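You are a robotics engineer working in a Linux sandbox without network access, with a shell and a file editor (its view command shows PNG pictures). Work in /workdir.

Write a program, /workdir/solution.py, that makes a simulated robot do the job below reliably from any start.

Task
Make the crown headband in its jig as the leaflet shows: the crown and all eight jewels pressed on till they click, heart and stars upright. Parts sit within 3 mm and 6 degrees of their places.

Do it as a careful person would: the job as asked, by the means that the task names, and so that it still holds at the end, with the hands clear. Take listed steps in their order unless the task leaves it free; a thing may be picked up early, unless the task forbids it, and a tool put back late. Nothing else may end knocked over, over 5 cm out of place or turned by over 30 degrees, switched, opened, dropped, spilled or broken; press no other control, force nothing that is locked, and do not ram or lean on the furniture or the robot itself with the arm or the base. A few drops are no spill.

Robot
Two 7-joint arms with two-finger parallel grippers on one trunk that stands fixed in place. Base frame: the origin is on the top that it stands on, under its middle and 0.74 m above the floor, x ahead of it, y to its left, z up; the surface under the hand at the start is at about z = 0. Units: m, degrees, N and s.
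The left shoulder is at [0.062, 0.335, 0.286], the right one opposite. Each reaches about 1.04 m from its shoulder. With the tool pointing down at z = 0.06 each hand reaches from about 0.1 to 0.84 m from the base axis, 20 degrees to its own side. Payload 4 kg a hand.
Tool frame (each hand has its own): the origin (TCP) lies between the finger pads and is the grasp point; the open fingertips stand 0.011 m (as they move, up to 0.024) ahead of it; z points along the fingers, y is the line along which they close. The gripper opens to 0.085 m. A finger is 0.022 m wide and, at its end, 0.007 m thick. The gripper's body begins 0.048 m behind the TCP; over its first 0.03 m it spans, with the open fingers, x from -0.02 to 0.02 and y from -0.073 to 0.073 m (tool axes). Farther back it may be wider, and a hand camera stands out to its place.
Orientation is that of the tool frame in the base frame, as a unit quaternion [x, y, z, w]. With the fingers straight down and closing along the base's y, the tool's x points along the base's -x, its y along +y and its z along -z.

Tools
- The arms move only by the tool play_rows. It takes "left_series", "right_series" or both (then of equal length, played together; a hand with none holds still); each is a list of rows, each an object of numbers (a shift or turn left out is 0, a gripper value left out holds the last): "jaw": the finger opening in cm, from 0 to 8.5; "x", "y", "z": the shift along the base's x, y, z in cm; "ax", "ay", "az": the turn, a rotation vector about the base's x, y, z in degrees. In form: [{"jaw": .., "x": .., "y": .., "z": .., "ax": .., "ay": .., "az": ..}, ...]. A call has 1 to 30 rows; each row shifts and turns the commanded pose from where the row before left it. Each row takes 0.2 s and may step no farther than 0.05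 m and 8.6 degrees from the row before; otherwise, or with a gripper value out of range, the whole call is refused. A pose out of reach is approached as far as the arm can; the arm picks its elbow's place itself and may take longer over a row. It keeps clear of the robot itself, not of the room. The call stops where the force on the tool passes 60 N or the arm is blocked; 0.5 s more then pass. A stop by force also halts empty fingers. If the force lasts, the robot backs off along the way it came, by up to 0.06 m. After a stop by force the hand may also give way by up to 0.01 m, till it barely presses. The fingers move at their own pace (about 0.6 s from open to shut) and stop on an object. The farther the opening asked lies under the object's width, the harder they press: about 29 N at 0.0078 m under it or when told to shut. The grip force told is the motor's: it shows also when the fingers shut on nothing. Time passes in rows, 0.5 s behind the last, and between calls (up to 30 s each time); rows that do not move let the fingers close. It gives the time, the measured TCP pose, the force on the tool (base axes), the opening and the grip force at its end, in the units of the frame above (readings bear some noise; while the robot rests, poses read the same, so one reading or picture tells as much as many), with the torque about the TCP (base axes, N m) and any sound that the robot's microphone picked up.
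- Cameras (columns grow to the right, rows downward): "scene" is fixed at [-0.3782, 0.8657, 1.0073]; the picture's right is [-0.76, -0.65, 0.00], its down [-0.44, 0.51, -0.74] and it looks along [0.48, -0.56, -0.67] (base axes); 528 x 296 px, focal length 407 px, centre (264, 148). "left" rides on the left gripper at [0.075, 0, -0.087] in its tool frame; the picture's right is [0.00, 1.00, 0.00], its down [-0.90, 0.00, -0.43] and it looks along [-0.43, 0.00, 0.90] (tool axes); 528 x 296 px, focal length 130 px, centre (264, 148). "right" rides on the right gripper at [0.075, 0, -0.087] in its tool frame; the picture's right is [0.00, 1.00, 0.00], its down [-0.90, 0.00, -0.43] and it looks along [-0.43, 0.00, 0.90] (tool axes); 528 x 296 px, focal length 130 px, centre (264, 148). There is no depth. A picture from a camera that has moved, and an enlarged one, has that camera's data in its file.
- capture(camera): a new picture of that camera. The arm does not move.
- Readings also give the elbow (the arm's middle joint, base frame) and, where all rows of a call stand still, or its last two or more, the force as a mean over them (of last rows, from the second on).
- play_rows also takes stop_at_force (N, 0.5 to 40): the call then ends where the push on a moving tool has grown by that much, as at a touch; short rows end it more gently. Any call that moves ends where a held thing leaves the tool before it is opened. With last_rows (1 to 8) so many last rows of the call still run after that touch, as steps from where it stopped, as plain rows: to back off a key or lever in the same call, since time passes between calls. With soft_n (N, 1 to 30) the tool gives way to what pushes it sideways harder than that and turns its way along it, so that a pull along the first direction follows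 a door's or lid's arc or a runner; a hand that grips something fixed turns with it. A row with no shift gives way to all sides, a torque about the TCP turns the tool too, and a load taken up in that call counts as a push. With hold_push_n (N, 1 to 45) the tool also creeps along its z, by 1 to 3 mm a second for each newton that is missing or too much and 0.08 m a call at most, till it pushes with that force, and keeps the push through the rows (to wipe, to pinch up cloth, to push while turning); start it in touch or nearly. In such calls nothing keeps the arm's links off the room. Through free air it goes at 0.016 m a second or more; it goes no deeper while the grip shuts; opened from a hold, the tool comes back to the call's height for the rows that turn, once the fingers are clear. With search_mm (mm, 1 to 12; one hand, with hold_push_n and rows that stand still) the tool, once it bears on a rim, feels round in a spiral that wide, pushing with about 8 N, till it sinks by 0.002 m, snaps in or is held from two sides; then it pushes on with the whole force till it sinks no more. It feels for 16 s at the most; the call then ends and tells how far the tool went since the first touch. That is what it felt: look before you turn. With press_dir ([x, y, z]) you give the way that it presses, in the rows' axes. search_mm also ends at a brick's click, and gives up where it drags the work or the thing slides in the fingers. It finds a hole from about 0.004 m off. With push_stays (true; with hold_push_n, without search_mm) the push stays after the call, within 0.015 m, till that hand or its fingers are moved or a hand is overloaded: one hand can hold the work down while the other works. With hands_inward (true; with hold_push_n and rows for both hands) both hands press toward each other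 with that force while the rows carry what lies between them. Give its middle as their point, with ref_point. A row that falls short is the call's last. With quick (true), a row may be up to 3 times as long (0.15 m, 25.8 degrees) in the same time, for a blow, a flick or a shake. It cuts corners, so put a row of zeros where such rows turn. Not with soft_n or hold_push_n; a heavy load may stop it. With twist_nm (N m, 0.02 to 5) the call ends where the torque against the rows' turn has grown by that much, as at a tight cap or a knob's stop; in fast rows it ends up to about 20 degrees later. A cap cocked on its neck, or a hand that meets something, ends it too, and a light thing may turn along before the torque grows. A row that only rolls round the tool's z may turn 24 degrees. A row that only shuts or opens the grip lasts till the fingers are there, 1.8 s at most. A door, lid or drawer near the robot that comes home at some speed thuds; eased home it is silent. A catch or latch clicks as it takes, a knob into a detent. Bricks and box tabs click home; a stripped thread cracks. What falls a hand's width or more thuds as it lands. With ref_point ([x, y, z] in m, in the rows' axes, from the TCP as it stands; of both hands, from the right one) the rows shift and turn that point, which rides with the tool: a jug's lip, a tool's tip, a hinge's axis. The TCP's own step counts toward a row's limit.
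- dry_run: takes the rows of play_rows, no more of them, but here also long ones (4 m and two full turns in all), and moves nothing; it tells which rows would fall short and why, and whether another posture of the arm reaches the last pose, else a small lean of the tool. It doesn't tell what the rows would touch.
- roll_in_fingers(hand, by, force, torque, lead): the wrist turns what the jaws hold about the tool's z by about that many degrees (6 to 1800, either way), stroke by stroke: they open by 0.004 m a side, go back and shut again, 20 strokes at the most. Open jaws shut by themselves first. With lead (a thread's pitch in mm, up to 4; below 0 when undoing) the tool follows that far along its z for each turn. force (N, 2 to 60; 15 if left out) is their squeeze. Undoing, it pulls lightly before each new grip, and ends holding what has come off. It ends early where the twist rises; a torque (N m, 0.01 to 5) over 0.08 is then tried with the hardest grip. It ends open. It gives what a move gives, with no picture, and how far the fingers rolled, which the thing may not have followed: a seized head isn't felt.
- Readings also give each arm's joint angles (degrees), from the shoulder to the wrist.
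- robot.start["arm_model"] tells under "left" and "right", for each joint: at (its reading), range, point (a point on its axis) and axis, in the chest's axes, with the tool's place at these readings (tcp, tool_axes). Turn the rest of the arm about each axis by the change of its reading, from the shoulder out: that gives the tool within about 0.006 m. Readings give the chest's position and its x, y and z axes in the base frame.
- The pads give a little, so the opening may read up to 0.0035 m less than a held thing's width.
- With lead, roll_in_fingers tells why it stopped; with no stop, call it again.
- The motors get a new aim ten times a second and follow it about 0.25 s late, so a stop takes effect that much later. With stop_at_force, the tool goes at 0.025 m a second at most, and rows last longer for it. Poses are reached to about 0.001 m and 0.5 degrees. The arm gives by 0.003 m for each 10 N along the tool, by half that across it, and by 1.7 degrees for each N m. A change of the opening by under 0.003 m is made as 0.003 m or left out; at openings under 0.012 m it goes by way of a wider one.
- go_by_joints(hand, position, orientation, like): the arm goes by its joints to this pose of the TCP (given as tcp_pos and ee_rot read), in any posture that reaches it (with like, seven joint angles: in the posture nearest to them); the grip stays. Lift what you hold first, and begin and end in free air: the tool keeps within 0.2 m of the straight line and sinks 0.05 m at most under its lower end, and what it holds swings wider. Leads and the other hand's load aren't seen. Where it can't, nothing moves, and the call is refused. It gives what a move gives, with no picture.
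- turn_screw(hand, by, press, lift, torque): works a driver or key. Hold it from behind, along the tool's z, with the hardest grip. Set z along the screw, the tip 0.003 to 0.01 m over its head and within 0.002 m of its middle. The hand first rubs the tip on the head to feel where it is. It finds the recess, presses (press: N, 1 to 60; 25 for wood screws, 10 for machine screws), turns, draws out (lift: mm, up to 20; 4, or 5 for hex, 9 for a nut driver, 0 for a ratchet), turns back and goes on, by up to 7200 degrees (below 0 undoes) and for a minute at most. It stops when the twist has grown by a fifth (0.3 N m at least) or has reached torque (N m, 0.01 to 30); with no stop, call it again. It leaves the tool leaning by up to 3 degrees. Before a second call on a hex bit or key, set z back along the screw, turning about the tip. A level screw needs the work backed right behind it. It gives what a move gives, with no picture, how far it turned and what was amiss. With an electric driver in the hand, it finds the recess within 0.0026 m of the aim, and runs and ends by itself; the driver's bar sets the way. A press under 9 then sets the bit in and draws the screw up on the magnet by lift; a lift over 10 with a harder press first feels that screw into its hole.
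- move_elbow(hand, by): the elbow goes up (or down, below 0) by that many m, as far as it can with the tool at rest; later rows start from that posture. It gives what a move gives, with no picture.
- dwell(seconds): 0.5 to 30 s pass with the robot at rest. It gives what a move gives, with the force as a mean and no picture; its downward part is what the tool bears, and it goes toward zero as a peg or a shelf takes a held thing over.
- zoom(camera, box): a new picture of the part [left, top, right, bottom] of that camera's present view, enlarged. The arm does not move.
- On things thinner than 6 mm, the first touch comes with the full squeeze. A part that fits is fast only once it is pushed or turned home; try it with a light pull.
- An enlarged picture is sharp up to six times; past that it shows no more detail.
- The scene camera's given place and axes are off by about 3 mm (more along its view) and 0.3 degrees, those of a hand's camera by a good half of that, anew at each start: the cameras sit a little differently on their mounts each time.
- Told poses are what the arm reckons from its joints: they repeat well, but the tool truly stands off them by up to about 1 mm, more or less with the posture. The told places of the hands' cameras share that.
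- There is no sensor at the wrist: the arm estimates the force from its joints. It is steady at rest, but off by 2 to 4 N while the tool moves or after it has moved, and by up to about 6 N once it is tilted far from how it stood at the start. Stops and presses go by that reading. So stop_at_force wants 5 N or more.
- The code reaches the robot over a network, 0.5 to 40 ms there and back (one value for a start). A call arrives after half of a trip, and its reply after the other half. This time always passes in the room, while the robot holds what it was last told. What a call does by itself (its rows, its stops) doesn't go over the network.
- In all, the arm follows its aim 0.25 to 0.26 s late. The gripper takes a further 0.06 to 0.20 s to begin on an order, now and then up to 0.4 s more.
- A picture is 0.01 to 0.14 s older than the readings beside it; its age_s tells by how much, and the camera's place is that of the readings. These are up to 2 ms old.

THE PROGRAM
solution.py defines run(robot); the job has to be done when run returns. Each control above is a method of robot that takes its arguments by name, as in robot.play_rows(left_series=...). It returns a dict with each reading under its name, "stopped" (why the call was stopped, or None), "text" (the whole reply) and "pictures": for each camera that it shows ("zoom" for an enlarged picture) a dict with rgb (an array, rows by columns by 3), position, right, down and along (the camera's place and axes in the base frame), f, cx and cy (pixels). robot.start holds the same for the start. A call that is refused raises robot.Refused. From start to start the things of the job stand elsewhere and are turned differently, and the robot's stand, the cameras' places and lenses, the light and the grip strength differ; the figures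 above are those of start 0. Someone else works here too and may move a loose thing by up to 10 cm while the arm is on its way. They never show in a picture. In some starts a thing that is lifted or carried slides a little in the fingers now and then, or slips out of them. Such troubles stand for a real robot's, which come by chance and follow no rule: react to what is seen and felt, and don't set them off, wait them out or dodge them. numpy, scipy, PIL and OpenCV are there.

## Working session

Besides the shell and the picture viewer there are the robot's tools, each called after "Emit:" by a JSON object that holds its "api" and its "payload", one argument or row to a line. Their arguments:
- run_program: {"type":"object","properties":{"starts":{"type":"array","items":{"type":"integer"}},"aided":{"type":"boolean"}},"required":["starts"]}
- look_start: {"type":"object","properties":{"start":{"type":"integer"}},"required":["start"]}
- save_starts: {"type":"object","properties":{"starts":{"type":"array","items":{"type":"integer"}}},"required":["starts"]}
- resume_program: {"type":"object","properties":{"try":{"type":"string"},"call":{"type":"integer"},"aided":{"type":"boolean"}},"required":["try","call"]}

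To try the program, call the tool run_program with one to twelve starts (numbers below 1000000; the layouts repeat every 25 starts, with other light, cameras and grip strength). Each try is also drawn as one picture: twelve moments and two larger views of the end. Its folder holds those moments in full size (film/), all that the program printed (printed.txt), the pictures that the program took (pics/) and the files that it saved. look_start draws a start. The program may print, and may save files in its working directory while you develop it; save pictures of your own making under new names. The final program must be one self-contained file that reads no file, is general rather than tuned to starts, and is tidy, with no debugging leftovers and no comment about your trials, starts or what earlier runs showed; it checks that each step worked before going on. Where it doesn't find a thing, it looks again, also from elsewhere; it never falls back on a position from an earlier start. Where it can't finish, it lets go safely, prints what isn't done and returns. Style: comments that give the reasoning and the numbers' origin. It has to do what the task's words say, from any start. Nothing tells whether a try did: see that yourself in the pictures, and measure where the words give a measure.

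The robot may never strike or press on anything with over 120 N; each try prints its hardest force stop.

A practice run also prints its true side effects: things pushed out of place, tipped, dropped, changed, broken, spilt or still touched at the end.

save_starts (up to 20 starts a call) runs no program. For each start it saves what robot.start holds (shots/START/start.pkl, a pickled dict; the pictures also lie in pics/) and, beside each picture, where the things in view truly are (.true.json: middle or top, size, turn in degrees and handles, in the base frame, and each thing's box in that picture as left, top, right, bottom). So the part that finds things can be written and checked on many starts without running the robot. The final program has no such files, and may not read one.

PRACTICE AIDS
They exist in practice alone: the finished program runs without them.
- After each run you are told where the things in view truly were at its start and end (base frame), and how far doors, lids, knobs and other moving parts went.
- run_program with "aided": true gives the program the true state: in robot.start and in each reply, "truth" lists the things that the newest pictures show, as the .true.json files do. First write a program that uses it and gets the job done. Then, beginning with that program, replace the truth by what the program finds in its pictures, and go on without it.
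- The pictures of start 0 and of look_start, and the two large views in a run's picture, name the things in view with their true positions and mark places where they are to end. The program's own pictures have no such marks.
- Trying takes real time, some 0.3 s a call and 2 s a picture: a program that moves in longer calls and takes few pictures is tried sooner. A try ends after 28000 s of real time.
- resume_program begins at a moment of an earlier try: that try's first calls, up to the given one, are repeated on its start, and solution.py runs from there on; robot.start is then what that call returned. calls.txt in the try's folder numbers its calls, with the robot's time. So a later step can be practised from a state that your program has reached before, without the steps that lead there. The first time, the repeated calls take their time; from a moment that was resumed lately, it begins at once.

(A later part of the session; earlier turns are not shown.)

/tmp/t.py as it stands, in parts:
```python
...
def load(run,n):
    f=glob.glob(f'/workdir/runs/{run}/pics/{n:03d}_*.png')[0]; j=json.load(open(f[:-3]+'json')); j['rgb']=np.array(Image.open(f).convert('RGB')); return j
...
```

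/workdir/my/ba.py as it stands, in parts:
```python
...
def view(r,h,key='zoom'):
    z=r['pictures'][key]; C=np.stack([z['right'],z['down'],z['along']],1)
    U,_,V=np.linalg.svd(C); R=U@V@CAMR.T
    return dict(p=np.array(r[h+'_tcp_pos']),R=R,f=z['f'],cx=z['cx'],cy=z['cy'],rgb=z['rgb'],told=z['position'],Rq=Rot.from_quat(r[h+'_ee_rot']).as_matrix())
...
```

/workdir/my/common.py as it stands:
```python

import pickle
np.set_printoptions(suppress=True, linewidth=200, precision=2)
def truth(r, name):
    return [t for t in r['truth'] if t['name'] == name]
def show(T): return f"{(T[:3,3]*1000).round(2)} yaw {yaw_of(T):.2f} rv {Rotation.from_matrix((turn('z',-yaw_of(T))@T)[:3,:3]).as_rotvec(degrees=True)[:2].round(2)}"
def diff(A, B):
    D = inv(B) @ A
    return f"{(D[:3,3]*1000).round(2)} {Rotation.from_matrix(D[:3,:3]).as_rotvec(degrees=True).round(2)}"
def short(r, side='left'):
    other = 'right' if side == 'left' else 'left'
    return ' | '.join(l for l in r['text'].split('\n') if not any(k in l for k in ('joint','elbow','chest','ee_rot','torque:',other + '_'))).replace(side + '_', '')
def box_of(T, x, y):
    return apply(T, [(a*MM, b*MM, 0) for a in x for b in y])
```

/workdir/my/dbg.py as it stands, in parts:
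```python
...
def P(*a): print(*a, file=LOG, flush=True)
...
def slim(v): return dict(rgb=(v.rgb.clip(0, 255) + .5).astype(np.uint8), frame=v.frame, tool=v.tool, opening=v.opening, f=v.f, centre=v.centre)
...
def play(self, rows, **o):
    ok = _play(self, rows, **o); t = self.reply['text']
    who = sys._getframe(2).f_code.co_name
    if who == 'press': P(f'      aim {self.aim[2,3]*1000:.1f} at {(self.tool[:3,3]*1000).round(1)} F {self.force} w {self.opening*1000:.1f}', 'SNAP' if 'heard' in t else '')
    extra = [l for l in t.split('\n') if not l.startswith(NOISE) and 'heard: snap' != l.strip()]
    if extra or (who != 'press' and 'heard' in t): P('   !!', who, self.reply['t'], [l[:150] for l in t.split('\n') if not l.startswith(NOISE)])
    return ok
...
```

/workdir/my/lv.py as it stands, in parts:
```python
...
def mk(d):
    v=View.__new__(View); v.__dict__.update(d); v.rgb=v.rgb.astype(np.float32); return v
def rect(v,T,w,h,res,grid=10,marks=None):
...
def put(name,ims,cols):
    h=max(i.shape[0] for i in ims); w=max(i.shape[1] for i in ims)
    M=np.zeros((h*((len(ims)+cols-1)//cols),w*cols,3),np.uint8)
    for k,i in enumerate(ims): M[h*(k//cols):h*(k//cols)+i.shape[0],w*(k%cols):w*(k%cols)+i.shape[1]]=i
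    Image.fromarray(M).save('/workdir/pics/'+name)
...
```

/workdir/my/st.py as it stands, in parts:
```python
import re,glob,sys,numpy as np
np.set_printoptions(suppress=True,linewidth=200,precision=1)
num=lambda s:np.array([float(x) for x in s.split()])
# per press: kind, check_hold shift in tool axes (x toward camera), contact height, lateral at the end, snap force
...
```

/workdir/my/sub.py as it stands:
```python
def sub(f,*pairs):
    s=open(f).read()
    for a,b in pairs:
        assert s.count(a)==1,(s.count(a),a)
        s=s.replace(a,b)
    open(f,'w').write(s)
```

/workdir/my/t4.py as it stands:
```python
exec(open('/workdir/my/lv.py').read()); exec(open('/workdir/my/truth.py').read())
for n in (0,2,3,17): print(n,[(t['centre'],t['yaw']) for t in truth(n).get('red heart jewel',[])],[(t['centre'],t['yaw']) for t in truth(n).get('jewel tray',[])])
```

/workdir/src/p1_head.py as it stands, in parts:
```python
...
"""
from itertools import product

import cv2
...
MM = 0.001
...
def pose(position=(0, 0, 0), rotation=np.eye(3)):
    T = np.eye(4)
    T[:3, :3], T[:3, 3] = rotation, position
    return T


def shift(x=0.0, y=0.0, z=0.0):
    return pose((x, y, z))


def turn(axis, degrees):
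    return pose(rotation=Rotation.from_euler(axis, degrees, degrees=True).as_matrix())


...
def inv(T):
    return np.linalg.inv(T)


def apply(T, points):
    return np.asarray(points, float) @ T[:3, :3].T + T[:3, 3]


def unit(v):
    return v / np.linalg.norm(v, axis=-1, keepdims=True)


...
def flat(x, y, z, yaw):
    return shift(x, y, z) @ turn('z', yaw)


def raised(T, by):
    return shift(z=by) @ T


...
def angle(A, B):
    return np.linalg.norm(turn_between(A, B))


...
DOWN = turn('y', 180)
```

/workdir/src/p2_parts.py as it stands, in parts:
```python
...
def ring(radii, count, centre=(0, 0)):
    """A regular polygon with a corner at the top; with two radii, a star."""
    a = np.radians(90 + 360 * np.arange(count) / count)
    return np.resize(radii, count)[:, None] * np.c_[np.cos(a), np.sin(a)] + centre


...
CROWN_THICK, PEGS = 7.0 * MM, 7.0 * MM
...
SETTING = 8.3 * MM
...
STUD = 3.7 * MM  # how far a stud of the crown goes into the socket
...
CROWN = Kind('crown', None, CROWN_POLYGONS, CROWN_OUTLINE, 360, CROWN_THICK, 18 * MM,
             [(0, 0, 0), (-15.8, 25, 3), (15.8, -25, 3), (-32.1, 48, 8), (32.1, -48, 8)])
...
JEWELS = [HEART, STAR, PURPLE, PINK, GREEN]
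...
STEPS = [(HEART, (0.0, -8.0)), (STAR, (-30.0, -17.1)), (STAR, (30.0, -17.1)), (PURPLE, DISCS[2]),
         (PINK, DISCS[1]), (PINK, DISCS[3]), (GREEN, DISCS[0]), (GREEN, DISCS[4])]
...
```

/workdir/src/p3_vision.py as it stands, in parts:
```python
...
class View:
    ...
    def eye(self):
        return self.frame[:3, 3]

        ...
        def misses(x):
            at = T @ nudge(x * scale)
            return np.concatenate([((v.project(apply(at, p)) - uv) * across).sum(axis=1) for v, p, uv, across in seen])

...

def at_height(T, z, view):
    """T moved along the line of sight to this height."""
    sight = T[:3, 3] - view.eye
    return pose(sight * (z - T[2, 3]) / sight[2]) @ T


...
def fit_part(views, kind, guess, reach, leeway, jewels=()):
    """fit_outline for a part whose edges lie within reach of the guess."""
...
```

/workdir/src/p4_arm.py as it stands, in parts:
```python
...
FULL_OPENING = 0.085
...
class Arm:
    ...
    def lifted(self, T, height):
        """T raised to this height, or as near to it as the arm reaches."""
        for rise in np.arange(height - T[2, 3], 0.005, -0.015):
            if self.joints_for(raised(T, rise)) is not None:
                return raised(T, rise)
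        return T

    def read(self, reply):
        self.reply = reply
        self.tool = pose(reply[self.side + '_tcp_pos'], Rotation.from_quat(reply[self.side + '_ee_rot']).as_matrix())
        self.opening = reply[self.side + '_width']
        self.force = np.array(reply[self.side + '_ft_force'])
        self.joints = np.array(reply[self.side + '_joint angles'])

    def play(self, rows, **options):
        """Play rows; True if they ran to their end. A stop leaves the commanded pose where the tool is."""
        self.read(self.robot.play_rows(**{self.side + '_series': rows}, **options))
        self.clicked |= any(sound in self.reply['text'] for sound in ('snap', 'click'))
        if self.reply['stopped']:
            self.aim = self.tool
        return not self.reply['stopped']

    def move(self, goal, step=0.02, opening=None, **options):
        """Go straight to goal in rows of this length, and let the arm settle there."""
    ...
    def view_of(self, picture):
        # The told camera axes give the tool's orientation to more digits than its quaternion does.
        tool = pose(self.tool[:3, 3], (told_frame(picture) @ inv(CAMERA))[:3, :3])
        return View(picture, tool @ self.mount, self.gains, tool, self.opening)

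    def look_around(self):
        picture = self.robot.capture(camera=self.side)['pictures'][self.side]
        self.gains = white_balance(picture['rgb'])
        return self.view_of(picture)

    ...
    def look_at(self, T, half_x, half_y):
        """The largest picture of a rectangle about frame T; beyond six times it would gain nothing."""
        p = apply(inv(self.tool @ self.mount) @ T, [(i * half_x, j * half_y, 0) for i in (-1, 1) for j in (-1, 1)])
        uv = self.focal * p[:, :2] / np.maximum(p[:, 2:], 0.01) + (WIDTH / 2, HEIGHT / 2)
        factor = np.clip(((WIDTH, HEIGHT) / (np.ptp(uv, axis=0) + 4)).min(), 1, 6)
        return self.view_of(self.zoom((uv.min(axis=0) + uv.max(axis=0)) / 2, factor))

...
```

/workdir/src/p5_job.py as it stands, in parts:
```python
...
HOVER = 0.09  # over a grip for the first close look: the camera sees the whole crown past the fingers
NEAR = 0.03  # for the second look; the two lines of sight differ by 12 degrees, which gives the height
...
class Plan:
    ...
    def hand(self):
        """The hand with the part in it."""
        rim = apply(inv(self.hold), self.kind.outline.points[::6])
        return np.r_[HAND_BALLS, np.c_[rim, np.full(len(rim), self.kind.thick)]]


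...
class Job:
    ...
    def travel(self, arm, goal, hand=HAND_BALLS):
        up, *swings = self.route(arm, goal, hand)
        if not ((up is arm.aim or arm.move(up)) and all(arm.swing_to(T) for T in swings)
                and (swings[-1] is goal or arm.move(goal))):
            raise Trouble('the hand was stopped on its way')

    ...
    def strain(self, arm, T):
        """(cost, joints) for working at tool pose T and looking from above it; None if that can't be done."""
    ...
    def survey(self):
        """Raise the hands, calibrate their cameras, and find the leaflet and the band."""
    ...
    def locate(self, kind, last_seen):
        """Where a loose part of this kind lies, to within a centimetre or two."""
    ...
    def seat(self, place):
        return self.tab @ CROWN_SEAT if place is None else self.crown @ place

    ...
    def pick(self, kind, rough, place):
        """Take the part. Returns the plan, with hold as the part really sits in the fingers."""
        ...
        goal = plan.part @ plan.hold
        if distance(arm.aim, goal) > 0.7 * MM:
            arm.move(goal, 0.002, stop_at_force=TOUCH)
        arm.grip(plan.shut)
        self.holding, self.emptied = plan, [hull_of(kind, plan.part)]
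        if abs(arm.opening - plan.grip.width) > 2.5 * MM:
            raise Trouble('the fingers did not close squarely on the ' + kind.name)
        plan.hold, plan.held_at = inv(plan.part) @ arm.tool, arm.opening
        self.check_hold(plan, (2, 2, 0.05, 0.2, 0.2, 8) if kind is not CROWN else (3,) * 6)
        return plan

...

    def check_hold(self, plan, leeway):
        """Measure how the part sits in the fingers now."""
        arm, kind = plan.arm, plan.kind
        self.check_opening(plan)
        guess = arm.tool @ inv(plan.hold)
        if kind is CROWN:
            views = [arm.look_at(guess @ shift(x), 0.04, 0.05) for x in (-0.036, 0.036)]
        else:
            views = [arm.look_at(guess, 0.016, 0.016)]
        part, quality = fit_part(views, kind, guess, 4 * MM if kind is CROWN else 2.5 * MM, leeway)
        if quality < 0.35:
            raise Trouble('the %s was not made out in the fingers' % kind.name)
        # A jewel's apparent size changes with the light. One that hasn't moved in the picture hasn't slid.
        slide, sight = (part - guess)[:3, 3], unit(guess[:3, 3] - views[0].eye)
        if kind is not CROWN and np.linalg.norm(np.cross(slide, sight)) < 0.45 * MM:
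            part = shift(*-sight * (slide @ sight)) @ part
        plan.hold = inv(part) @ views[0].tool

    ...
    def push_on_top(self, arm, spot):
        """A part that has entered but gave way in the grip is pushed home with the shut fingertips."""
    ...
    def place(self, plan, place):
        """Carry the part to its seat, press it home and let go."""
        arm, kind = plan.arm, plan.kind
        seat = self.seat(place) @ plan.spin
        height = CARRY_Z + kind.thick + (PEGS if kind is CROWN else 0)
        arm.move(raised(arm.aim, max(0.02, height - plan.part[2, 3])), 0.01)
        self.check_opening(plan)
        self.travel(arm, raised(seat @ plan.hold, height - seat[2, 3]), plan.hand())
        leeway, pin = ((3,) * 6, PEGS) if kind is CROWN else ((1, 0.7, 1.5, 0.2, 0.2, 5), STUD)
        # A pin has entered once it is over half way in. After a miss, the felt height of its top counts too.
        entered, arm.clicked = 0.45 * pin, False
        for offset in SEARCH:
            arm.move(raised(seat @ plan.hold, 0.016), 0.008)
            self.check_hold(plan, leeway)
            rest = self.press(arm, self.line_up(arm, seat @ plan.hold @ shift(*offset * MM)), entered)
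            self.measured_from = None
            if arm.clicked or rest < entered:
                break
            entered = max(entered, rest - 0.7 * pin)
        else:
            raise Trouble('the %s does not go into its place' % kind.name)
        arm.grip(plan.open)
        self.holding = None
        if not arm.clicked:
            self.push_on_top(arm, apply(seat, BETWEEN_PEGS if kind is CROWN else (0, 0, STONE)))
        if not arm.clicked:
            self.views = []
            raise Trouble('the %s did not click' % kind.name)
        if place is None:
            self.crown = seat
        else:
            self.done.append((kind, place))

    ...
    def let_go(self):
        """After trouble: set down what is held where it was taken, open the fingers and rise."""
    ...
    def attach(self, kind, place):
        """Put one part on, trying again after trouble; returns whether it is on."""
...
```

View /workdir/pics/a.png

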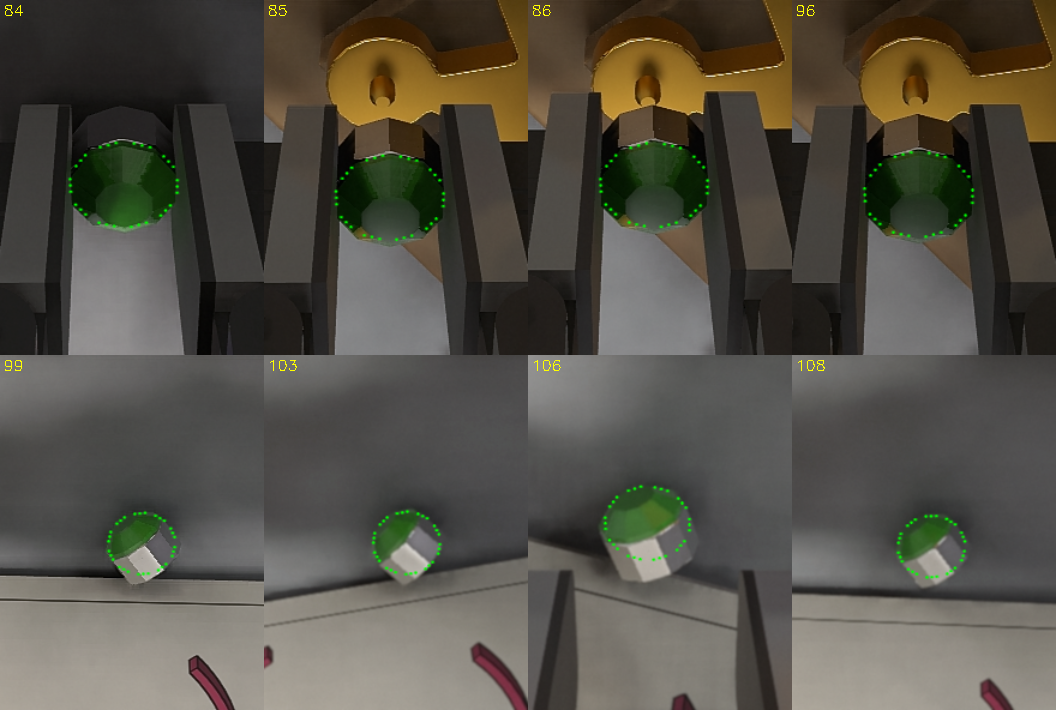

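```bash
cd /workdir && cat my/lv.py | head -40; cat > my/sl.py <<'EOF'
exec(open('/workdir/my/lv.py').read())
import glob,re
for d in sorted(glob.glob('/workdir/runs/0[12]*')):
    try: F=pickle.load(open(d+'/fits.pkl','rb'))
    except Exception: continue
    L=open(d+'/log.txt').read().split('\n')
    for i,g in enumerate(F):
        if g[0]!='check_hold' or g[1]=='crown': continue
        v=g[2][0]; T0=inv(v['tool'])@g[3]; T1=inv(v['tool'])@g[6]; eye=(inv(v['tool'])@v['frame'])[:3,3]
        s=T1[:3,3]-eye; p=eye+s*(T0[0,3]-eye[0])/s[0]; dz=(p-T0[:3,3])*1000
        if abs(dz[2])>0.9:
            k=[j for j,l in enumerate(L) if f'fit#{i} ' in l]
            nxt=next((l.strip() for l in L[k[0]:] if 'PRESS' in l or 'TROUB' in l or 'picked' in l),'') if k else ''
            print(d[-12:],i,g[1][:5],'q',round(g[7],2),'raw',((T1-T0)[:3,3]*1000).round(1),'purez',dz.round(1),nxt[:50])
EOF
python3 my/sl.py
```

```text
import glob,pickle,sys
exec(''.join(open(f).read() for f in sorted(glob.glob('/workdir/src/p[1234]*.py'))))
exec(open('/workdir/my/common.py').read())
from PIL import Image
def mk(d):
    v=View.__new__(View); v.__dict__.update(d); v.rgb=v.rgb.astype(np.float32); return v
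def rect(v,T,w,h,res,grid=10,marks=None):
    nx,ny=int(w/res),int(h/res)
    X,Y=np.meshgrid((np.arange(nx)+.5-nx/2)*res,-(np.arange(ny)+.5-ny/2)*res)
    P=apply(T,np.dstack([X,Y,0*X])*MM)
    uv=(v.project(P)-.5).astype(np.float32)
    im=cv2.remap(v.rgb,uv[...,0],uv[...,1],cv2.INTER_CUBIC).clip(0,255).astype(np.uint8)
    if grid:
        ov=im.copy()
        for k in range(-30,31):
            x=int(round(nx/2+k*grid/res)); y=int(round(ny/2-k*grid/res))
            cv2.line(ov,(x,0),(x,ny),(0,255,255),1); cv2.line(ov,(0,y),(nx,y),(0,255,255),1)
            cv2.putText(ov,str(k*grid),(x+1,10),0,0.35,(255,255,255)); cv2.putText(ov,str(k*grid),(0,y-1),0,0.35,(255,255,255))
        im=cv2.addWeighted(im,0.7,ov,0.3,0)
    if marks is not None:
        for p in marks: cv2.circle(im,(int(round((nx/2+p[0]/res-.5)*16)),int(round((ny/2-p[1]/res-.5)*16))),12,(0,255,0),-1,cv2.LINE_AA,4)
    return im
def put(name,ims,cols):
    h=max(i.shape[0] for i in ims); w=max(i.shape[1] for i in ims)
    M=np.zeros((h*((len(ims)+cols-1)//cols),w*cols,3),np.uint8)
    for k,i in enumerate(ims): M[h*(k//cols):h*(k//cols)+i.shape[0],w*(k%cols):w*(k%cols)+i.shape[1]]=i
    Image.fromarray(M).save('/workdir/pics/'+name)
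def draw(v,T,outline,col=(0,255,0)):
    im=v.rgb.clip(0,255).astype(np.uint8).copy()
    for p in v.project(apply(T,outline.points))[::2]:
        if np.abs(p).max()<2000: cv2.circle(im,(int(round((p[0]-.5)*16)),int(round((p[1]-.5)*16))),10,col,-1,cv2.LINE_AA,4)
    return im
s/015_start1 64 green q 0.71 raw [-0.4 -0.  -0.7] purez [-0.  -0.  -1.3] PRESS True [ 0.2  0.2 -0.7]
/016_start17 15 red h q 0.76 raw [ 0.4  0.2 -3.3] purez [-0.   0.2 -2.8] PRESS False [-0.  -0.3  1.3]
/016_start17 32 blue  q 0.78 raw [ 0.1 -0.  -2.5] purez [ 0.  -0.  -2.4] PRESS False [ 0.1 -0.5 -0.4]
s/016_start2 20 red h q 0.75 raw [ 0.3  0.1 -1.9] purez [ 0.   0.1 -1.4] PRESS True [-0.1  0.   1.1]
s/016_start2 64 pink  q 0.66 raw [-0.8  0.   2. ] purez [ 0. -0.  1.] PRESS True [-0.5  0.1 -1.2]
s/016_start2 73 pink  q 0.68 raw [-0.7 -0.   2. ] purez [ 0. -0.  1.] PRESS True [-0.6 -0.3 -1.4]
/018_start14 48 blue  q 0.72 raw [-0.5 -0.2 -1.4] purez [ 0.  -0.3 -2.1] PRESS False [-0.2 -0.8  3.2]
s/018_start9 54 pink  q 0.62 raw [-0.8 -0.1  2.2] purez [ 0.  -0.1  1.1] PRESS True [-0.5  0.2 -1.1]
s/019_start1 73 green q 1.0 raw [-1.1 -0.   0.5] purez [ 0.  0. -1.] PRESS False [ 0.7 -0.1 -2.2]
s/019_start1 74 green q 0.88 raw [1.7 1.7 2.6] purez [0.  1.7 5. ] PRESS False [ 0.2  0.5 -6.7]
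/019_start14 24 blue  q 0.83 raw [-0.9  0.1 -1.1] purez [ 0.   0.2 -2.3] PRESS False [ 0.  -0.2 -0.6]
/019_start14 25 blue  q 1.0 raw [ 1.1 -0.1  0.3] purez [ 0.  -0.1  1.9] PRESS True [ 0.3 -0.3 -0.5]
/019_start14 33 blue  q 0.98 raw [ 0.7 -0.   0. ] purez [ 0. -0.  1.] picked w 20.7/20.3 grip 34.7
/019_start14 34 blue  q 0.97 raw [-0.7 -0.1 -0.2] purez [ 0.  -0.1 -1.2] PRESS False [ 0.1  0.2 -0.6]
/019_start14 35 blue  q 0.93 raw [-0.   0.1  1. ] purez [0.  0.1 1. ] PRESS True [ 0.4  0.1 -1.7]
/019_start14 54 pink  q 1.0 raw [-1.1 -0.1  0.1] purez [ 0.  -0.1 -1.4] PRESS True [ 0.2 -0.1 -2.3]
s/019_start9 24 blue  q 0.97 raw [ 0.9  0.  -0.3] purez [0.  0.1 1. ] PRESS True [ 0.   0.3 -0.5]
020_start104 24 blue  q 0.95 raw [ 0.7 -0.   0. ] purez [ 0. -0.  1.] PRESS True [ 0.4  0.1 -0.7]
020_start106 20 red h q 1.0 raw [-1.1  2.9  0. ] purez [ 0.   2.9 -1.5] picked w 22.0/21.1 grip 43.5
023_start113 27 blue  q 1.0 raw [0.8 0.1 0.3] purez [0.  0.1 1.4] PRESS True [-0.3  0.  -1.3]
023_start113 36 blue  q 0.93 raw [ 0.5 -0.1  0.6] purez [ 0.  -0.1  1.3] PRESS True [-0.1 -0.2 -1.2]
023_start115 59 pink  q 1.0 raw [ 0.9 -0.4 -0. ] purez [ 0.  -0.4  1.4] picked w 14.7/14.6 grip 42.2
023_start119 15 red h q 1.0 raw [-0.9  0.1 -1.9] purez [ 0.   0.2 -3.2] PRESS False [ 0.3 -0.2 -0.1]
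023_start120 24 blue  q 0.86 raw [ 0.9  0.  -0.4] purez [0.  0.  0.9] PRESS True [-0.2  0.1  0.3]
024_start102 41 blue  q 0.93 raw [-0.6 -0.  -0.5] purez [ 0.  -0.  -1.3] PRESS True [ 0.3 -0.2 -0.8]
024_start118 85 green q 0.95 raw [-1.3 -0.  -1.1] purez [ 0.  -0.1 -2.8] PRESS False [0.4 0.1 1.9]
024_start118 96 green q 0.95 raw [-1.1  0.  -0.5] purez [ 0. -0. -2.] PRESS True [ 0.1 -0.5 -1.5]
024_start123 40 blue  q 0.78 raw [-1.   0.   0.2] purez [ 0.   0.  -1.2] picked w 20.9/20.3 grip 45.1
024_start123 41 blue  q 0.84 raw [-1.1 -0.  -1.2] purez [ 0.  -0.1 -2.6] PRESS False [0.1 0.3 2.8]
024_start123 54 purpl q 1.0 raw [-1.2 -0.1  0.2] purez [ 0.  -0.1 -1.5] PRESS True [-1.1 -0.2 -1.8]
024_start123 76 pink  q 1.0 raw [-0.9  0.1 -0. ] purez [ 0.   0.1 -1.3] PRESS True [-0.6 -0.2 -1.8]
024_start123 87 green q 1.0 raw [-1.  -0.3 -0.7] purez [ 0.  -0.3 -2. ] PRESS False [ 0.4 -0.3  2.3]
024_start124 18 red h q 0.98 raw [-0.6  0.  -1.9] purez [ 0.   0.1 -2.6] PRESS False [ 0.9  0.3 -0.1]
024_start124 83 green q 1.0 raw [-0.8 -0.2  0. ] purez [ 0.  -0.2 -1.1] picked w 14.8/14.6 grip 36.9
024_start125 17 red h q 0.93 raw [-0.9  0.1 -1.4] purez [ 0.   0.1 -2.6] PRESS False [-0.4  1.1 -0.5]
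024_start126 38 blue  q 0.95 raw [-0.6  0.  -0.2] purez [ 0.  0. -1.] PRESS True [ 0.8 -0.2 -2. ]
```

```bash
cd /workdir && cat > my/sl2.py <<'EOF'
exec(open('/workdir/my/lv.py').read())
K={k.name:k for k in JEWELS+[CROWN]}
ims=[]
for d,ids in (('024_start123',(29,30,40,41,53,54,64,65,75,76,86,87)),('024_start124',(17,18)),('024_start125',(16,17))):
    F=pickle.load(open(f'/workdir/runs/{d}/fits.pkl','rb'))
    ids=[i for i,g in enumerate(F) if g[0]=='check_hold' and g[1]!='crown'] if 0 else ids
    for i in ids:
        g=F[i]; v=mk(g[2][-1]); 
        # rectify in the tool frame: plane through the nominal jewel, facing the camera
        T=v.tool@shift(0,0,0.016)@turn('y',-35)@turn('z',90)@turn('x',180)
        im=rect(v,T,36,40,0.14,grid=5)
        cv2.putText(im,f'{d[-3:]} {i} {g[0][:5]}',(3,25),0,.5,(255,255,0)); ims.append(im)
put('a.png',ims,4)
EOF
python3 my/sl2.py; grep -n "check_hold\|felt\|==" runs/024_start123/log.txt | cut -c1-140
```

```text
2:== crown t=8.7 [ 182. -103.   18.] yaw 50.0 tilt 0.0
13:   fit#6 check_hold crown n=2 q=0.98 d=[-0.04  0.74  0.62] [ 0.61  0.07 -0.41] | [ 178.4 -107.8   12. ] yaw 50.0 tilt 4.5
15:   fit#7 check_hold crown n=2 q=0.89 d=[-0.06  0.2   0.1 ] [-0.29 -0.01 -0.12] | [ 266.6 -229.9   43.4] yaw -44.9 tilt 0.4
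20:   fit#8 check_hold crown n=2 q=0.88 d=[ 0.35 -0.15 -0.38] [ 0.25 -0.32  0.17] | [ 266.8 -231.1   43.5] yaw -44.7 tilt 0.6
33:== red heart t=91.0 [ 337.6 -495.7   12.3] yaw 0.0 tilt 0.0
48:   felt 12.2 (seen 12.4) tool over goal -0.0
49:   fit#18 check_hold red he n=1 q=0.93 d=[-0.06 -0.28  0.  ] [-0.    0.03 -0.57] | [ 336.4 -494.8   12.2] yaw 5.6 tilt 0.1
51:   fit#19 check_hold red he n=1 q=0.81 d=[0.22 0.04 0.27] [-0.04 -0.03  0.27] | [ 258.7 -234.9   52.4] yaw -45.0 tilt 0.2
65:== blue star t=143.6 [ 305.6 -431.7   12.3] yaw 0.0 tilt 0.0
79:   felt 12.2 (seen 12.9) tool over goal -0.5
80:   fit#29 check_hold blue s n=1 q=0.79 d=[ 0.14 -0.27 -0.  ] [ 0.05 -0.04  0.78] | [ 304.8 -429.6   12.2] yaw 140.1 tilt 0.2
82:   fit#30 check_hold blue s n=1 q=1.00 d=[-0.43  0.08 -0.16] [ 0.07 -0.04  0.32] | [ 232.9 -219.5   51.8] yaw 171.0 tilt 0.2
96:== blue star t=177.8 [ 367.6 -557.7   12.3] yaw 36.0 tilt 0.0
110:   felt 12.3 (seen 12.7) tool over goal 0.0
111:   fit#40 check_hold blue s n=1 q=0.78 d=[-1.   -0.05 -0.  ] [ 0.05  0.04 -0.62] | [ 368.1 -555.7   12.3] yaw -111.8 tilt 0.3
113:   fit#41 check_hold blue s n=1 q=0.84 d=[-0.85  0.04  1.36] [-0.05 -0.06  0.61] | [ 273.9 -261.7   53.4] yaw -44.8 tilt 0.1
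120:   fit#42 check_hold blue s n=1 q=0.89 d=[-0.13  0.08 -0.16] [-0.07 -0.06  0.11] | [ 274.6 -262.3   52.4] yaw -45.2 tilt 0.2
127:   fit#43 check_hold blue s n=1 q=0.89 d=[-0.12  0.01 -0.12] [-0.07 -0.06 -0.05] | [ 274.4 -262.4   51.5] yaw -45.7 tilt 0.3
153:== purple round jewel t=245.7 [ 351.6 -445.7   12.3] yaw 0.0 tilt 0.0
167:   felt 12.2 (seen 12.5) tool over goal -0.7
168:   fit#53 check_hold purple n=1 q=1.00 d=[-0.12  0.54 -0.  ] [-0.01  0.02 -0.03] | [ 352.5 -445.7   12.2] yaw -52.6 tilt 0.1
170:   fit#54 check_hold purple n=1 q=1.00 d=[-1.18 -0.3  -0.21] [ 0.    0.02 -2.52] | [ 292.2 -204.7   51.7] yaw -12.8 tilt 0.1
185:== pink round jewel t=279.4 [ 383.6 -509.7   12.3] yaw 0.0 tilt 0.0
199:   felt 12.2 (seen 12.8) tool over goal -0.1
200:   fit#64 check_hold pink r n=1 q=1.00 d=[-0.25 -0.18 -0.  ] [ 0.   -0.01  0.21] | [ 383.6 -509.6   12.2] yaw 97.6 tilt 0.1
202:   fit#65 check_hold pink r n=1 q=1.00 d=[ 0.36  0.13 -0.64] [ 0.   -0.02 -0.29] | [ 262.  -190.5   50.8] yaw 169.3 tilt 0.1
216:== pink round jewel t=313.0 [ 319.6 -541.7   12.3] yaw 0.0 tilt 0.0
230:   felt 12.4 (seen 12.2) tool over goal -0.1
231:   fit#75 check_hold pink r n=1 q=1.00 d=[-0.18 -0.14 -0.  ] [ 0.   -0.03 -3.67] | [ 320.1 -541.    12.4] yaw 105.5 tilt 0.1
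233:   fit#76 check_hold pink r n=1 q=1.00 d=[0.79 0.44 0.01] [-0.   -0.02  3.36] | [ 305.4 -237.8   51.9] yaw 172.1 tilt 0.3
248:== green round jewel t=350.7 [ 271.6 -523.7   12.3] yaw 0.0 tilt 0.0
262:   felt 12.2 (seen 11.9) tool over goal -0.2
263:   fit#86 check_hold green  n=1 q=0.81 d=[ 0.15  0.03 -0.  ] [ 0.02 -0.02  4.48] | [ 272.4 -524.4   12.2] yaw 129.2 tilt 0.1
265:   fit#87 check_hold green  n=1 q=1.00 d=[ 0.98 -0.1   0.76] [ 0.   -0.   -2.57] | [ 230.  -183.4   52.7] yaw -157.3 tilt 0.1
273:   fit#88 check_hold green  n=1 q=1.00 d=[ 0.51  0.21 -0.67] [ 0.01 -0.02 -3.96] | [ 230.9 -183.6   50.8] yaw -158.8 tilt 0.2
280:   fit#89 check_hold green  n=1 q=1.00 d=[ 0.42  0.15 -0.49] [-0.   -0.02  2.18] | [ 230.5 -183.6   50.5] yaw -152.5 tilt 0.2
294:== green round jewel t=410.4 [ 399.6 -461.7   12.3] yaw 0.0 tilt 0.0
308:   felt 12.1 (seen 13.1) tool over goal 0.2
309:   fit#99 check_hold green  n=1 q=1.00 d=[ 0.05  0.06 -0.  ] [-0.01  0.02  1.64] | [ 398.9 -462.6   12.1] yaw -20.6 tilt 0.0
311:   fit#100 check_hold green  n=1 q=1.00 d=[-0.62 -0.32 -1.07] [-0.01  0.02  1.26] | [ 312.1 -271.8   51.2] yaw 25.6 tilt 0.2
```

View /workdir/pics/a.png

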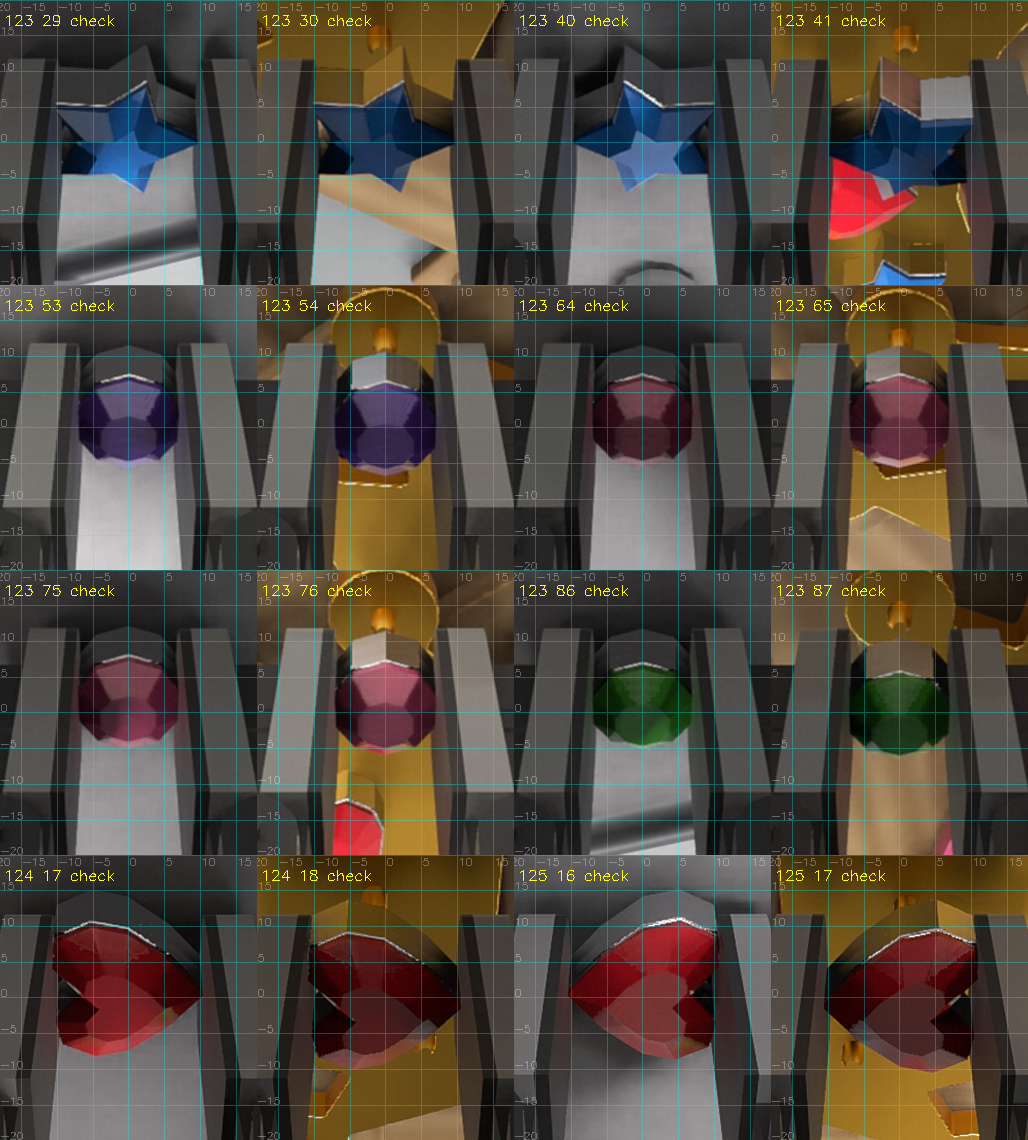

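```bash
cd /workdir && cat > my/e1.py <<'EOF'
exec(open('/workdir/my/sub.py').read())
sub('src/p3_vision.py',
('''def at_height(T, z, view):
    """T moved along the line of sight to this height."""
    sight = T[:3, 3] - view.eye
    return pose(sight * (z - T[2, 3]) / sight[2]) @ T
''','''def onto_plane(T, point, normal, view):
    """T moved along the line of sight till it lies in this plane."""
    sight = T[:3, 3] - view.eye
    return pose(sight * ((point - T[:3, 3]) @ normal) / (sight @ normal)) @ T


def at_height(T, z, view):
    return onto_plane(T, np.array([0, 0, z]), np.array([0, 0, 1]), view)
'''))
sub('src/p4_arm.py',
('''        self.clicked |= any(sound in self.reply['text'] for sound in ('snap', 'click'))
''','''        for sound in re.findall(r'\\b(snap|click|pop)', self.reply['text']):
            self.clicked = sound != 'pop'  # a fit that springs open again pops
'''))
sub('src/p1_head.py',('from itertools import product\n','import re\nfrom itertools import product\n'))
sub('src/p5_job.py',
('''        self.check_hold(plan, (2, 2, 0.05, 0.2, 0.2, 8) if kind is not CROWN else (3,) * 6)
''','''        self.check_hold(plan, lifted=False)
'''),
('''    def check_hold(self, plan, leeway):
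''','''    def check_hold(self, plan, lifted=True):
'''),
('''            views = [arm.look_at(guess @ shift(x), 0.04, 0.05) for x in (-0.036, 0.036)]
        else:
            views = [arm.look_at(guess, 0.016, 0.016)]
        part, quality = fit_part(views, kind, guess, 4 * MM if kind is CROWN else 2.5 * MM, leeway)
''','''            views = [arm.look_at(guess @ shift(x), 0.04, 0.05) for x in (-0.036, 0.036)]
            part, quality = fit_part(views, kind, guess, 4 * MM, (3,) * 6)
        else:
            # A jewel's apparent size changes with the light, so one picture gives only its line of sight.
            # On the ground its height is known; once lifted, it slides along the fingers, if at all.
            views = [arm.look_at(guess, 0.016, 0.016)]
            part, quality = fit_part(views, kind, guess, 2.5 * MM, (2, 2, 2, 0.2, 0.2, 8))
            part = onto_plane(part, guess[:3, 3], arm.tool[:3, 0] if lifted else guess[:3, 2], views[0])
'''),
('''        # A jewel's apparent size changes with the light. One that hasn't moved in the picture hasn't slid.
        slide, sight = (part - guess)[:3, 3], unit(guess[:3, 3] - views[0].eye)
        if kind is not CROWN and np.linalg.norm(np.cross(slide, sight)) < 0.45 * MM:
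            part = shift(*-sight * (slide @ sight)) @ part
''',''),
('''        leeway, pin = ((3,) * 6, PEGS) if kind is CROWN else ((1, 0.7, 1.5, 0.2, 0.2, 5), STUD)
        # A pin has entered once it is over half way in. After a miss, the felt height of its top counts too.
        entered, arm.clicked = 0.45 * pin, False
''','''        # A pin has entered once it is over half way in. After a miss, the felt height of its top tells that better.
        pin = PEGS if kind is CROWN else STUD
        entered, misses, arm.clicked = 0.45 * pin, [], False
'''),
('''            self.check_hold(plan, leeway)
''','''            self.check_hold(plan)
'''),
('''            entered = max(entered, rest - 0.7 * pin)
''','''            misses.append(rest)
            entered = max(misses) - 0.5 * pin
'''),
('''        if not arm.clicked:
            self.push_on_top(''','''        for _ in range(2):
            if not arm.clicked:
                self.push_on_top('''))
EOF
python3 my/e1.py && grep -n "push_on_top" src/p5_job.py && ls runs/018_start17/ runs/018_start17/pics | head -30; ls runs/018_start17/pics | wc -l
```

```text
425:    def push_on_top(self, arm, spot):
461:                self.push_on_top(arm, apply(seat, BETWEEN_PEGS if kind is CROWN else (0, 0, STONE)))
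runs/018_start17/:
calls.txt
film
film.png
fits.pkl
log.txt
pics
printed.txt
solution.py

runs/018_start17/pics:
000_left.json
000_left.png
000_right.json
000_right.png
000_scene.json
000_scene.png
006_zoom.json
006_zoom.png
007_zoom.json
007_zoom.png
008_left.json
008_left.png
009_right.json
009_right.png
010_zoom.json
010_zoom.png
011_zoom.json
011_zoom.png
018_zoom.json
248
```

```bash
cd /workdir && sed -i 's/entered = max(misses) - 0.5 \* pin/entered = max(misses) - 0.4 * pin/' src/p5_job.py && ./build.sh && grep -n "==\|TROUB\|!!" runs/018_start17/log.txt | cut -c1-150 | head -40; cat my/m.py; cat build.sh; ls runs/018_start17/pics/*.png | xargs -n1 basename | tr '\n' ' '
```

```text
1407 solution.py
2:== crown t=6.5 [194. 252.  18.] yaw -130.0 tilt 0.0
25:== red heart t=70.3 [ 228.8 -286.9   12.3] yaw -72.0 tilt 0.0
52:== blue star t=117.7 [ 180.8 -338.9   12.3] yaw 36.0 tilt 0.0
63: TROUBLE place Trouble('the hand was stopped on its way') t=132.3
65:== blue star t=145.8 [ 274.8 -234.9   12.3] yaw 36.0 tilt 0.0
76: TROUBLE place Trouble('the hand was stopped on its way') t=165.5
78: TROUBLE locate Trouble('no blue star is to be seen') t=218.0
80: TROUBLE locate Trouble('no blue star is to be seen') t=276.3
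82: TROUBLE locate Trouble('no blue star is to be seen') t=334.4
84: TROUBLE locate Trouble('no blue star is to be seen') t=392.4
86: TROUBLE locate Trouble('no blue star is to be seen') t=450.4
88: TROUBLE locate Trouble('no blue star is to be seen') t=508.3
import sys,glob
from PIL import Image, ImageDraw
out=sys.argv[1]; cols=int(sys.argv[2]); fs=sys.argv[3:]
ims=[Image.open(f).convert('RGB') for f in fs]
w=max(i.width for i in ims); h=max(i.height for i in ims)
M=Image.new('RGB',(w*cols,h*((len(ims)+cols-1)//cols)))
for i,(im,f) in enumerate(zip(ims,fs)):
    ImageDraw.Draw(im).text((3,3),f.split('/')[-1],fill=(255,255,0)); M.paste(im,(w*(i%cols),h*(i//cols)))
M.save(out)
#!/bin/bash
cd /workdir
if [ "$1" = final ]; then cat src/p[1-9]*.py > solution.py; else cat src/p[1-9]*.py my/dbg.py "$@" > solution.py; fi
python3 -m py_compile solution.py && wc -l solution.py
000_left.png 000_right.png 000_scene.png 006_zoom.png 007_zoom.png 008_left.png 009_right.png 010_zoom.png 011_zoom.png 018_zoom.png 020_zoom.png 022_zoom.png 027_right.png 028_zoom.png 029_zoom.png 033_zoom.png 036_zoom.png 038_zoom.png 039_zoom.png 045_zoom.png 046_zoom.png 058_zoom.png 060_zoom.png 064_right.png 065_zoom.png 073_zoom.png 075_zoom.png 079_left.png 080_zoom.png 081_zoom.png 083_zoom.png 085_zoom.png 088_zoom.png 094_zoom.png 108_zoom.png 109_zoom.png 111_zoom.png 112_zoom.png 116_left.png 117_zoom.png 118_zoom.png 120_zoom.png 122_zoom.png 124_zoom.png 137_left.png 138_zoom.png 143_left.png 144_zoom.png 145_zoom.png 150_zoom.png 152_zoom.png 154_zoom.png 165_left.png 166_zoom.png 170_left.png 171_zoom.png 175_left.png 176_zoom.png 179_left.png 180_zoom.png 184_left.png 185_zoom.png 188_left.png 189_zoom.png 196_left.png 197_zoom.png 200_left.png 201_zoom.png 205_left.png 206_zoom.png 209_left.png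 210_zoom.png 213_left.png 214_zoom.png 218_left.png 219_zoom.png 225_left.png 226_zoom.png 229_left.png 230_zoom.png 234_left.png 235_zoom.png 238_left.png 239_zoom.png 242_left.png 243_zoom.png 247_left.png 248_zoom.png 253_left.png 254_zoom.png 258_left.png 259_zoom.png 262_left.png 263_zoom.png 267_left.png 268_zoom.png 271_left.png 272_zoom.png 275_left.png 276_zoom.png 282_left.png 283_zoom.png 286_left.png 287_zoom.png 291_left.png 292_zoom.png 295_left.png 296_zoom.png 299_left.png 300_zoom.png 303_left.png 304_zoom.png 310_left.png 311_zoom.png 314_left.png 315_zoom.png 319_left.png 320_zoom.png 323_left.png 324_zoom.png 327_left.png 328_zoom.png 331_left.png 332_zoom.png 
```

```bash
cd /workdir/runs/018_start17/pics && python3 ../../../my/m.py /workdir/pics/a.png 2 137_left.png 138_zoom.png 165_left.png 166_zoom.png 171_zoom.png 176_zoom.png
```

```text
(no output)
```

View /workdir/pics/a.png

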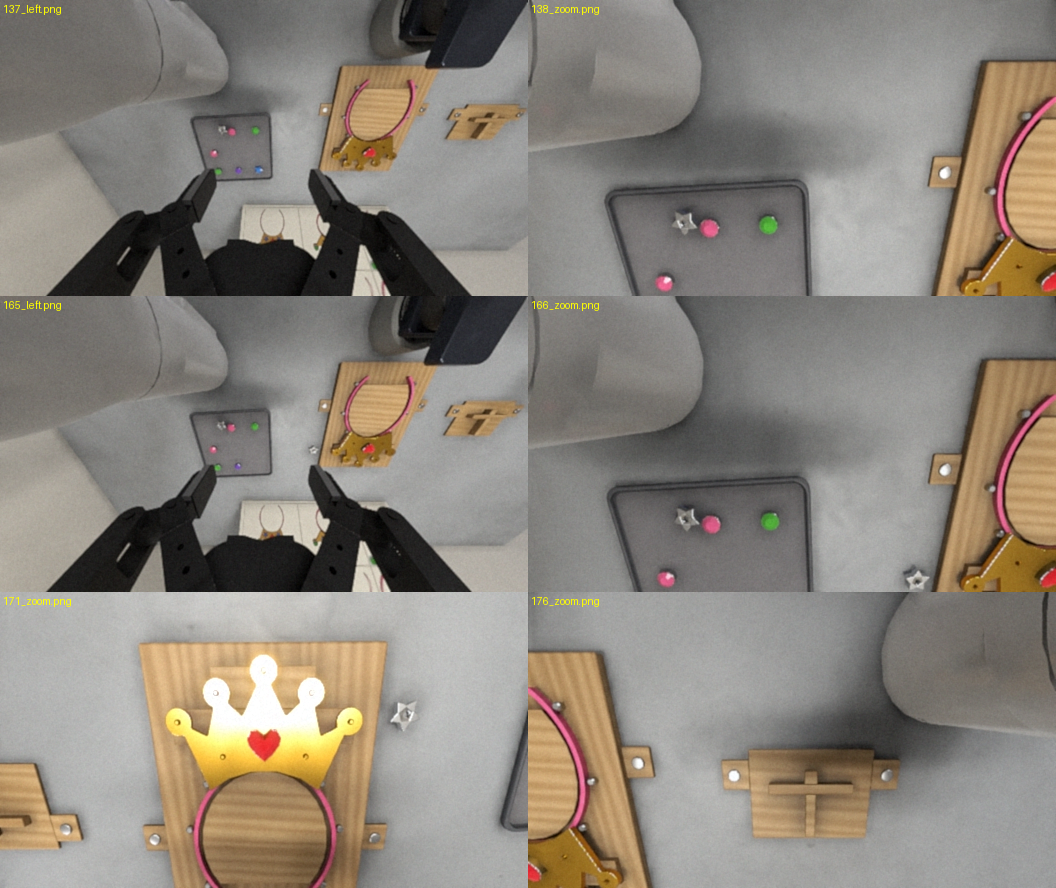

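```bash
cd /workdir && cat > my/drop1.py <<'EOF'

# ---- practice harness: drop jewels and photograph them ----
def run(robot):
    job = Job(robot); rng = np.random.default_rng(int(abs(robot.start['left_tcp_pos'][0]) * 1e4) + int(robot.start['pictures']['left']['rgb'].sum()) % 1000)
    DATA = []
    job.survey(); job.attach(CROWN, None)
    for kind, (x, y) in STEPS:
        place = shift(x * MM, y * MM, SETTING)
        try:
            plan = job.pick(kind, job.locate(kind, job.tab), place); arm = plan.arm
            arm.move(raised(arm.aim, 0.055), 0.01)
            goal = job.seat(place) @ plan.spin @ plan.hold; u = rng.uniform(0, 1)
            T = arm.aim.copy(); T[:2, 3] += u * (goal - T)[:2, 3]; T[2, 3] += rng.uniform(0, 0.03)
            for lean in rng.permutation([-25, 25]).tolist() + [0]:
                if job.strain(arm, T @ turn('y', lean)): T = T @ turn('y', lean); break
            job.travel(arm, T, plan.hand())
            arm.play([{'jaw': 4.0, 'x': float(rng.uniform(-1, 1)), 'y': float(rng.uniform(-1, 1))}] * 2); arm.aim = arm.tool
            at = arm.tool.copy(); job.holding = None
            arm.move(arm.lifted(arm.aim, 0.14), opening=FULL_OPENING)
            r = robot.capture(camera=arm.side); wide = arm.view_of(r['pictures'][arm.side])
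            things = [t for t in r['truth'] if kind.name in str(t)]
            P('TRUTH', things)
            done = [d['p'] for d in DATA if d['kind'] == kind.name]
            pos = [np.array(t['middle']) for t in things]
            if not pos: continue
            p = min(pos, key=lambda p: np.linalg.norm(p[:2] - at[:2, 3]) + 1 * any(np.linalg.norm(p - q) < 0.004 for q in done))
            rec = dict(kind=kind.name, p=p, at=at, wide=slim(wide), views=[], tab=job.tab, crown=job.crown, truth=things); DATA.append(rec)
            ways = [(s[0], T) for yaw in range(0, 360, 30) if (s := job.strain(arm, T := flat(*p[:2], 0.03, yaw) @ DOWN))]
            ways.sort(key=lambda w: w[0] + angle(w[1], arm.tool) / 50)
            picks = ways[:1] + [w for w in ways if 80 < angle(w[1], ways[0][1]) < 130][:1]
            for _, T in picks:
                job.travel(arm, raised(T, HOVER))
                rec['views'].append(slim(arm.look_at(shift(*p), 0.07, 0.07)))
                rec['views'].append(slim(arm.look_at(shift(*p), 0.02, 0.02)))
                arm.move(raised(T, NEAR + 0.01)); rec['views'].append(slim(arm.look_at(shift(*p), 0.02, 0.02)))
                arm.move(raised(T, HOVER))
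            job.views = [arm.look_around()]; job.emptied = [apply(shift(*d['p']), ring(16, 8)[:, [0, 1, 0]] * [MM, MM, 0]) for d in DATA]
        except (Trouble, robot.Refused) as e:
            print(kind.name, e); job.let_go()
    pickle.dump(DATA, open('drops.pkl', 'wb'))
EOF
./build.sh my/drop1.py; cat shots/1/pics/*scene.true.json | head -50
```

```text
1447 solution.py
{"time_s": 0.0, "things": [{"name": "gold crown", "centre": [0.161, -0.157, 0.008], "size": [0.138, 0.087, 0.017], "yaw": 65.0, "tilt": 0, "foot_top_z": [0.0, 0.017], "box": [215, 103, 252, 139]}, {"name": "red heart jewel", "centre": [0.414, -0.499, 0.01], "size": [0.024, 0.022, 0.012], "yaw": -49.0, "tilt": 0, "foot_top_z": [0.004, 0.016], "box": [341, 224, 351, 235]}, {"name": "blue star jewel", "centre": [0.449, -0.435, 0.01], "size": [0.022, 0.021, 0.012], "yaw": -60.0, "tilt": 0, "foot_top_z": [0.004, 0.016], "box": [350, 200, 359, 210]}, {"name": "blue star jewel", "centre": [0.382, -0.56, 0.01], "size": [0.022, 0.021, 0.012], "yaw": -94.0, "tilt": 0, "foot_top_z": [0.004, 0.016], "box": [329, 252, 340, 263]}, {"name": "green round jewel", "centre": [0.352, -0.464, 0.01], "size": [0.015, 0.016, 0.012], "yaw": -74.0, "tilt": 0, "foot_top_z": [0.004, 0.016], "box": [311, 214, 319, 221]}, {"name": "pink round jewel", "centre": [0.428, -0.546, 0.01], "size": [0.015, 0.016, 0.012], "yaw": -65.0, "tilt": 0, "foot_top_z": [0.004, 0.016], "box": [352, 246, 360, 254]}, {"name": "purple round jewel", "centre": [0.462, -0.484, 0.01], "size": [0.015, 0.016, 0.012], "yaw": -74.0, "tilt": 0, "foot_top_z": [0.004, 0.016], "box": [361, 219, 369, 227]}, {"name": "pink round jewel", "centre": [0.366, -0.512, 0.01], "size": [0.015, 0.016, 0.012], "yaw": -54.0, "tilt": 0, "foot_top_z": [0.004, 0.016], "box": [321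, 233, 328, 241]}, {"name": "green round jewel", "centre": [0.476, -0.532, 0.01], "size": [0.015, 0.016, 0.012], "yaw": -74.0, "tilt": 0, "foot_top_z": [0.004, 0.016], "box": [372, 239, 380, 247]}, {"name": "leaflet", "centre": [0.544, -0.16, 0.133], "size": [0.42, 0.193, 0.265], "yaw": -57.0, "tilt": 0, "foot_top_z": [0.0, 0.265], "box": [295, 0, 440, 157]}, {"name": "jewel tray", "centre": [0.414, -0.498, 0.005], "size": [0.17, 0.17, 0.009], "yaw": -74.0, "tilt": 0, "foot_top_z": [0.0, 0.009], "box": [296, 192, 397, 278]}, {"name": "pink headband", "centre": [0.246, -0.32, 0.016], "size": [0.12, 0.132, 0.008], "yaw": -45.0, "tilt": 0, "foot_top_z": [0.012, 0.02], "box": [235, 145, 289, 192]}]}
```

```bash
cd /workdir && python3 - <<'EOF'
s=open('my/drop1.py').read()
s=s.replace("things = [t for t in r['truth'] if kind.name in str(t)]","tr = r['truth']; tr = tr['things'] if isinstance(tr, dict) else tr; things = [t for t in tr if kind.name in str(t)]").replace("t['middle']","t['centre']")
open('my/drop1.py','w').write(s)
EOF
./build.sh my/drop1.py
```

```text
1447 solution.py
```

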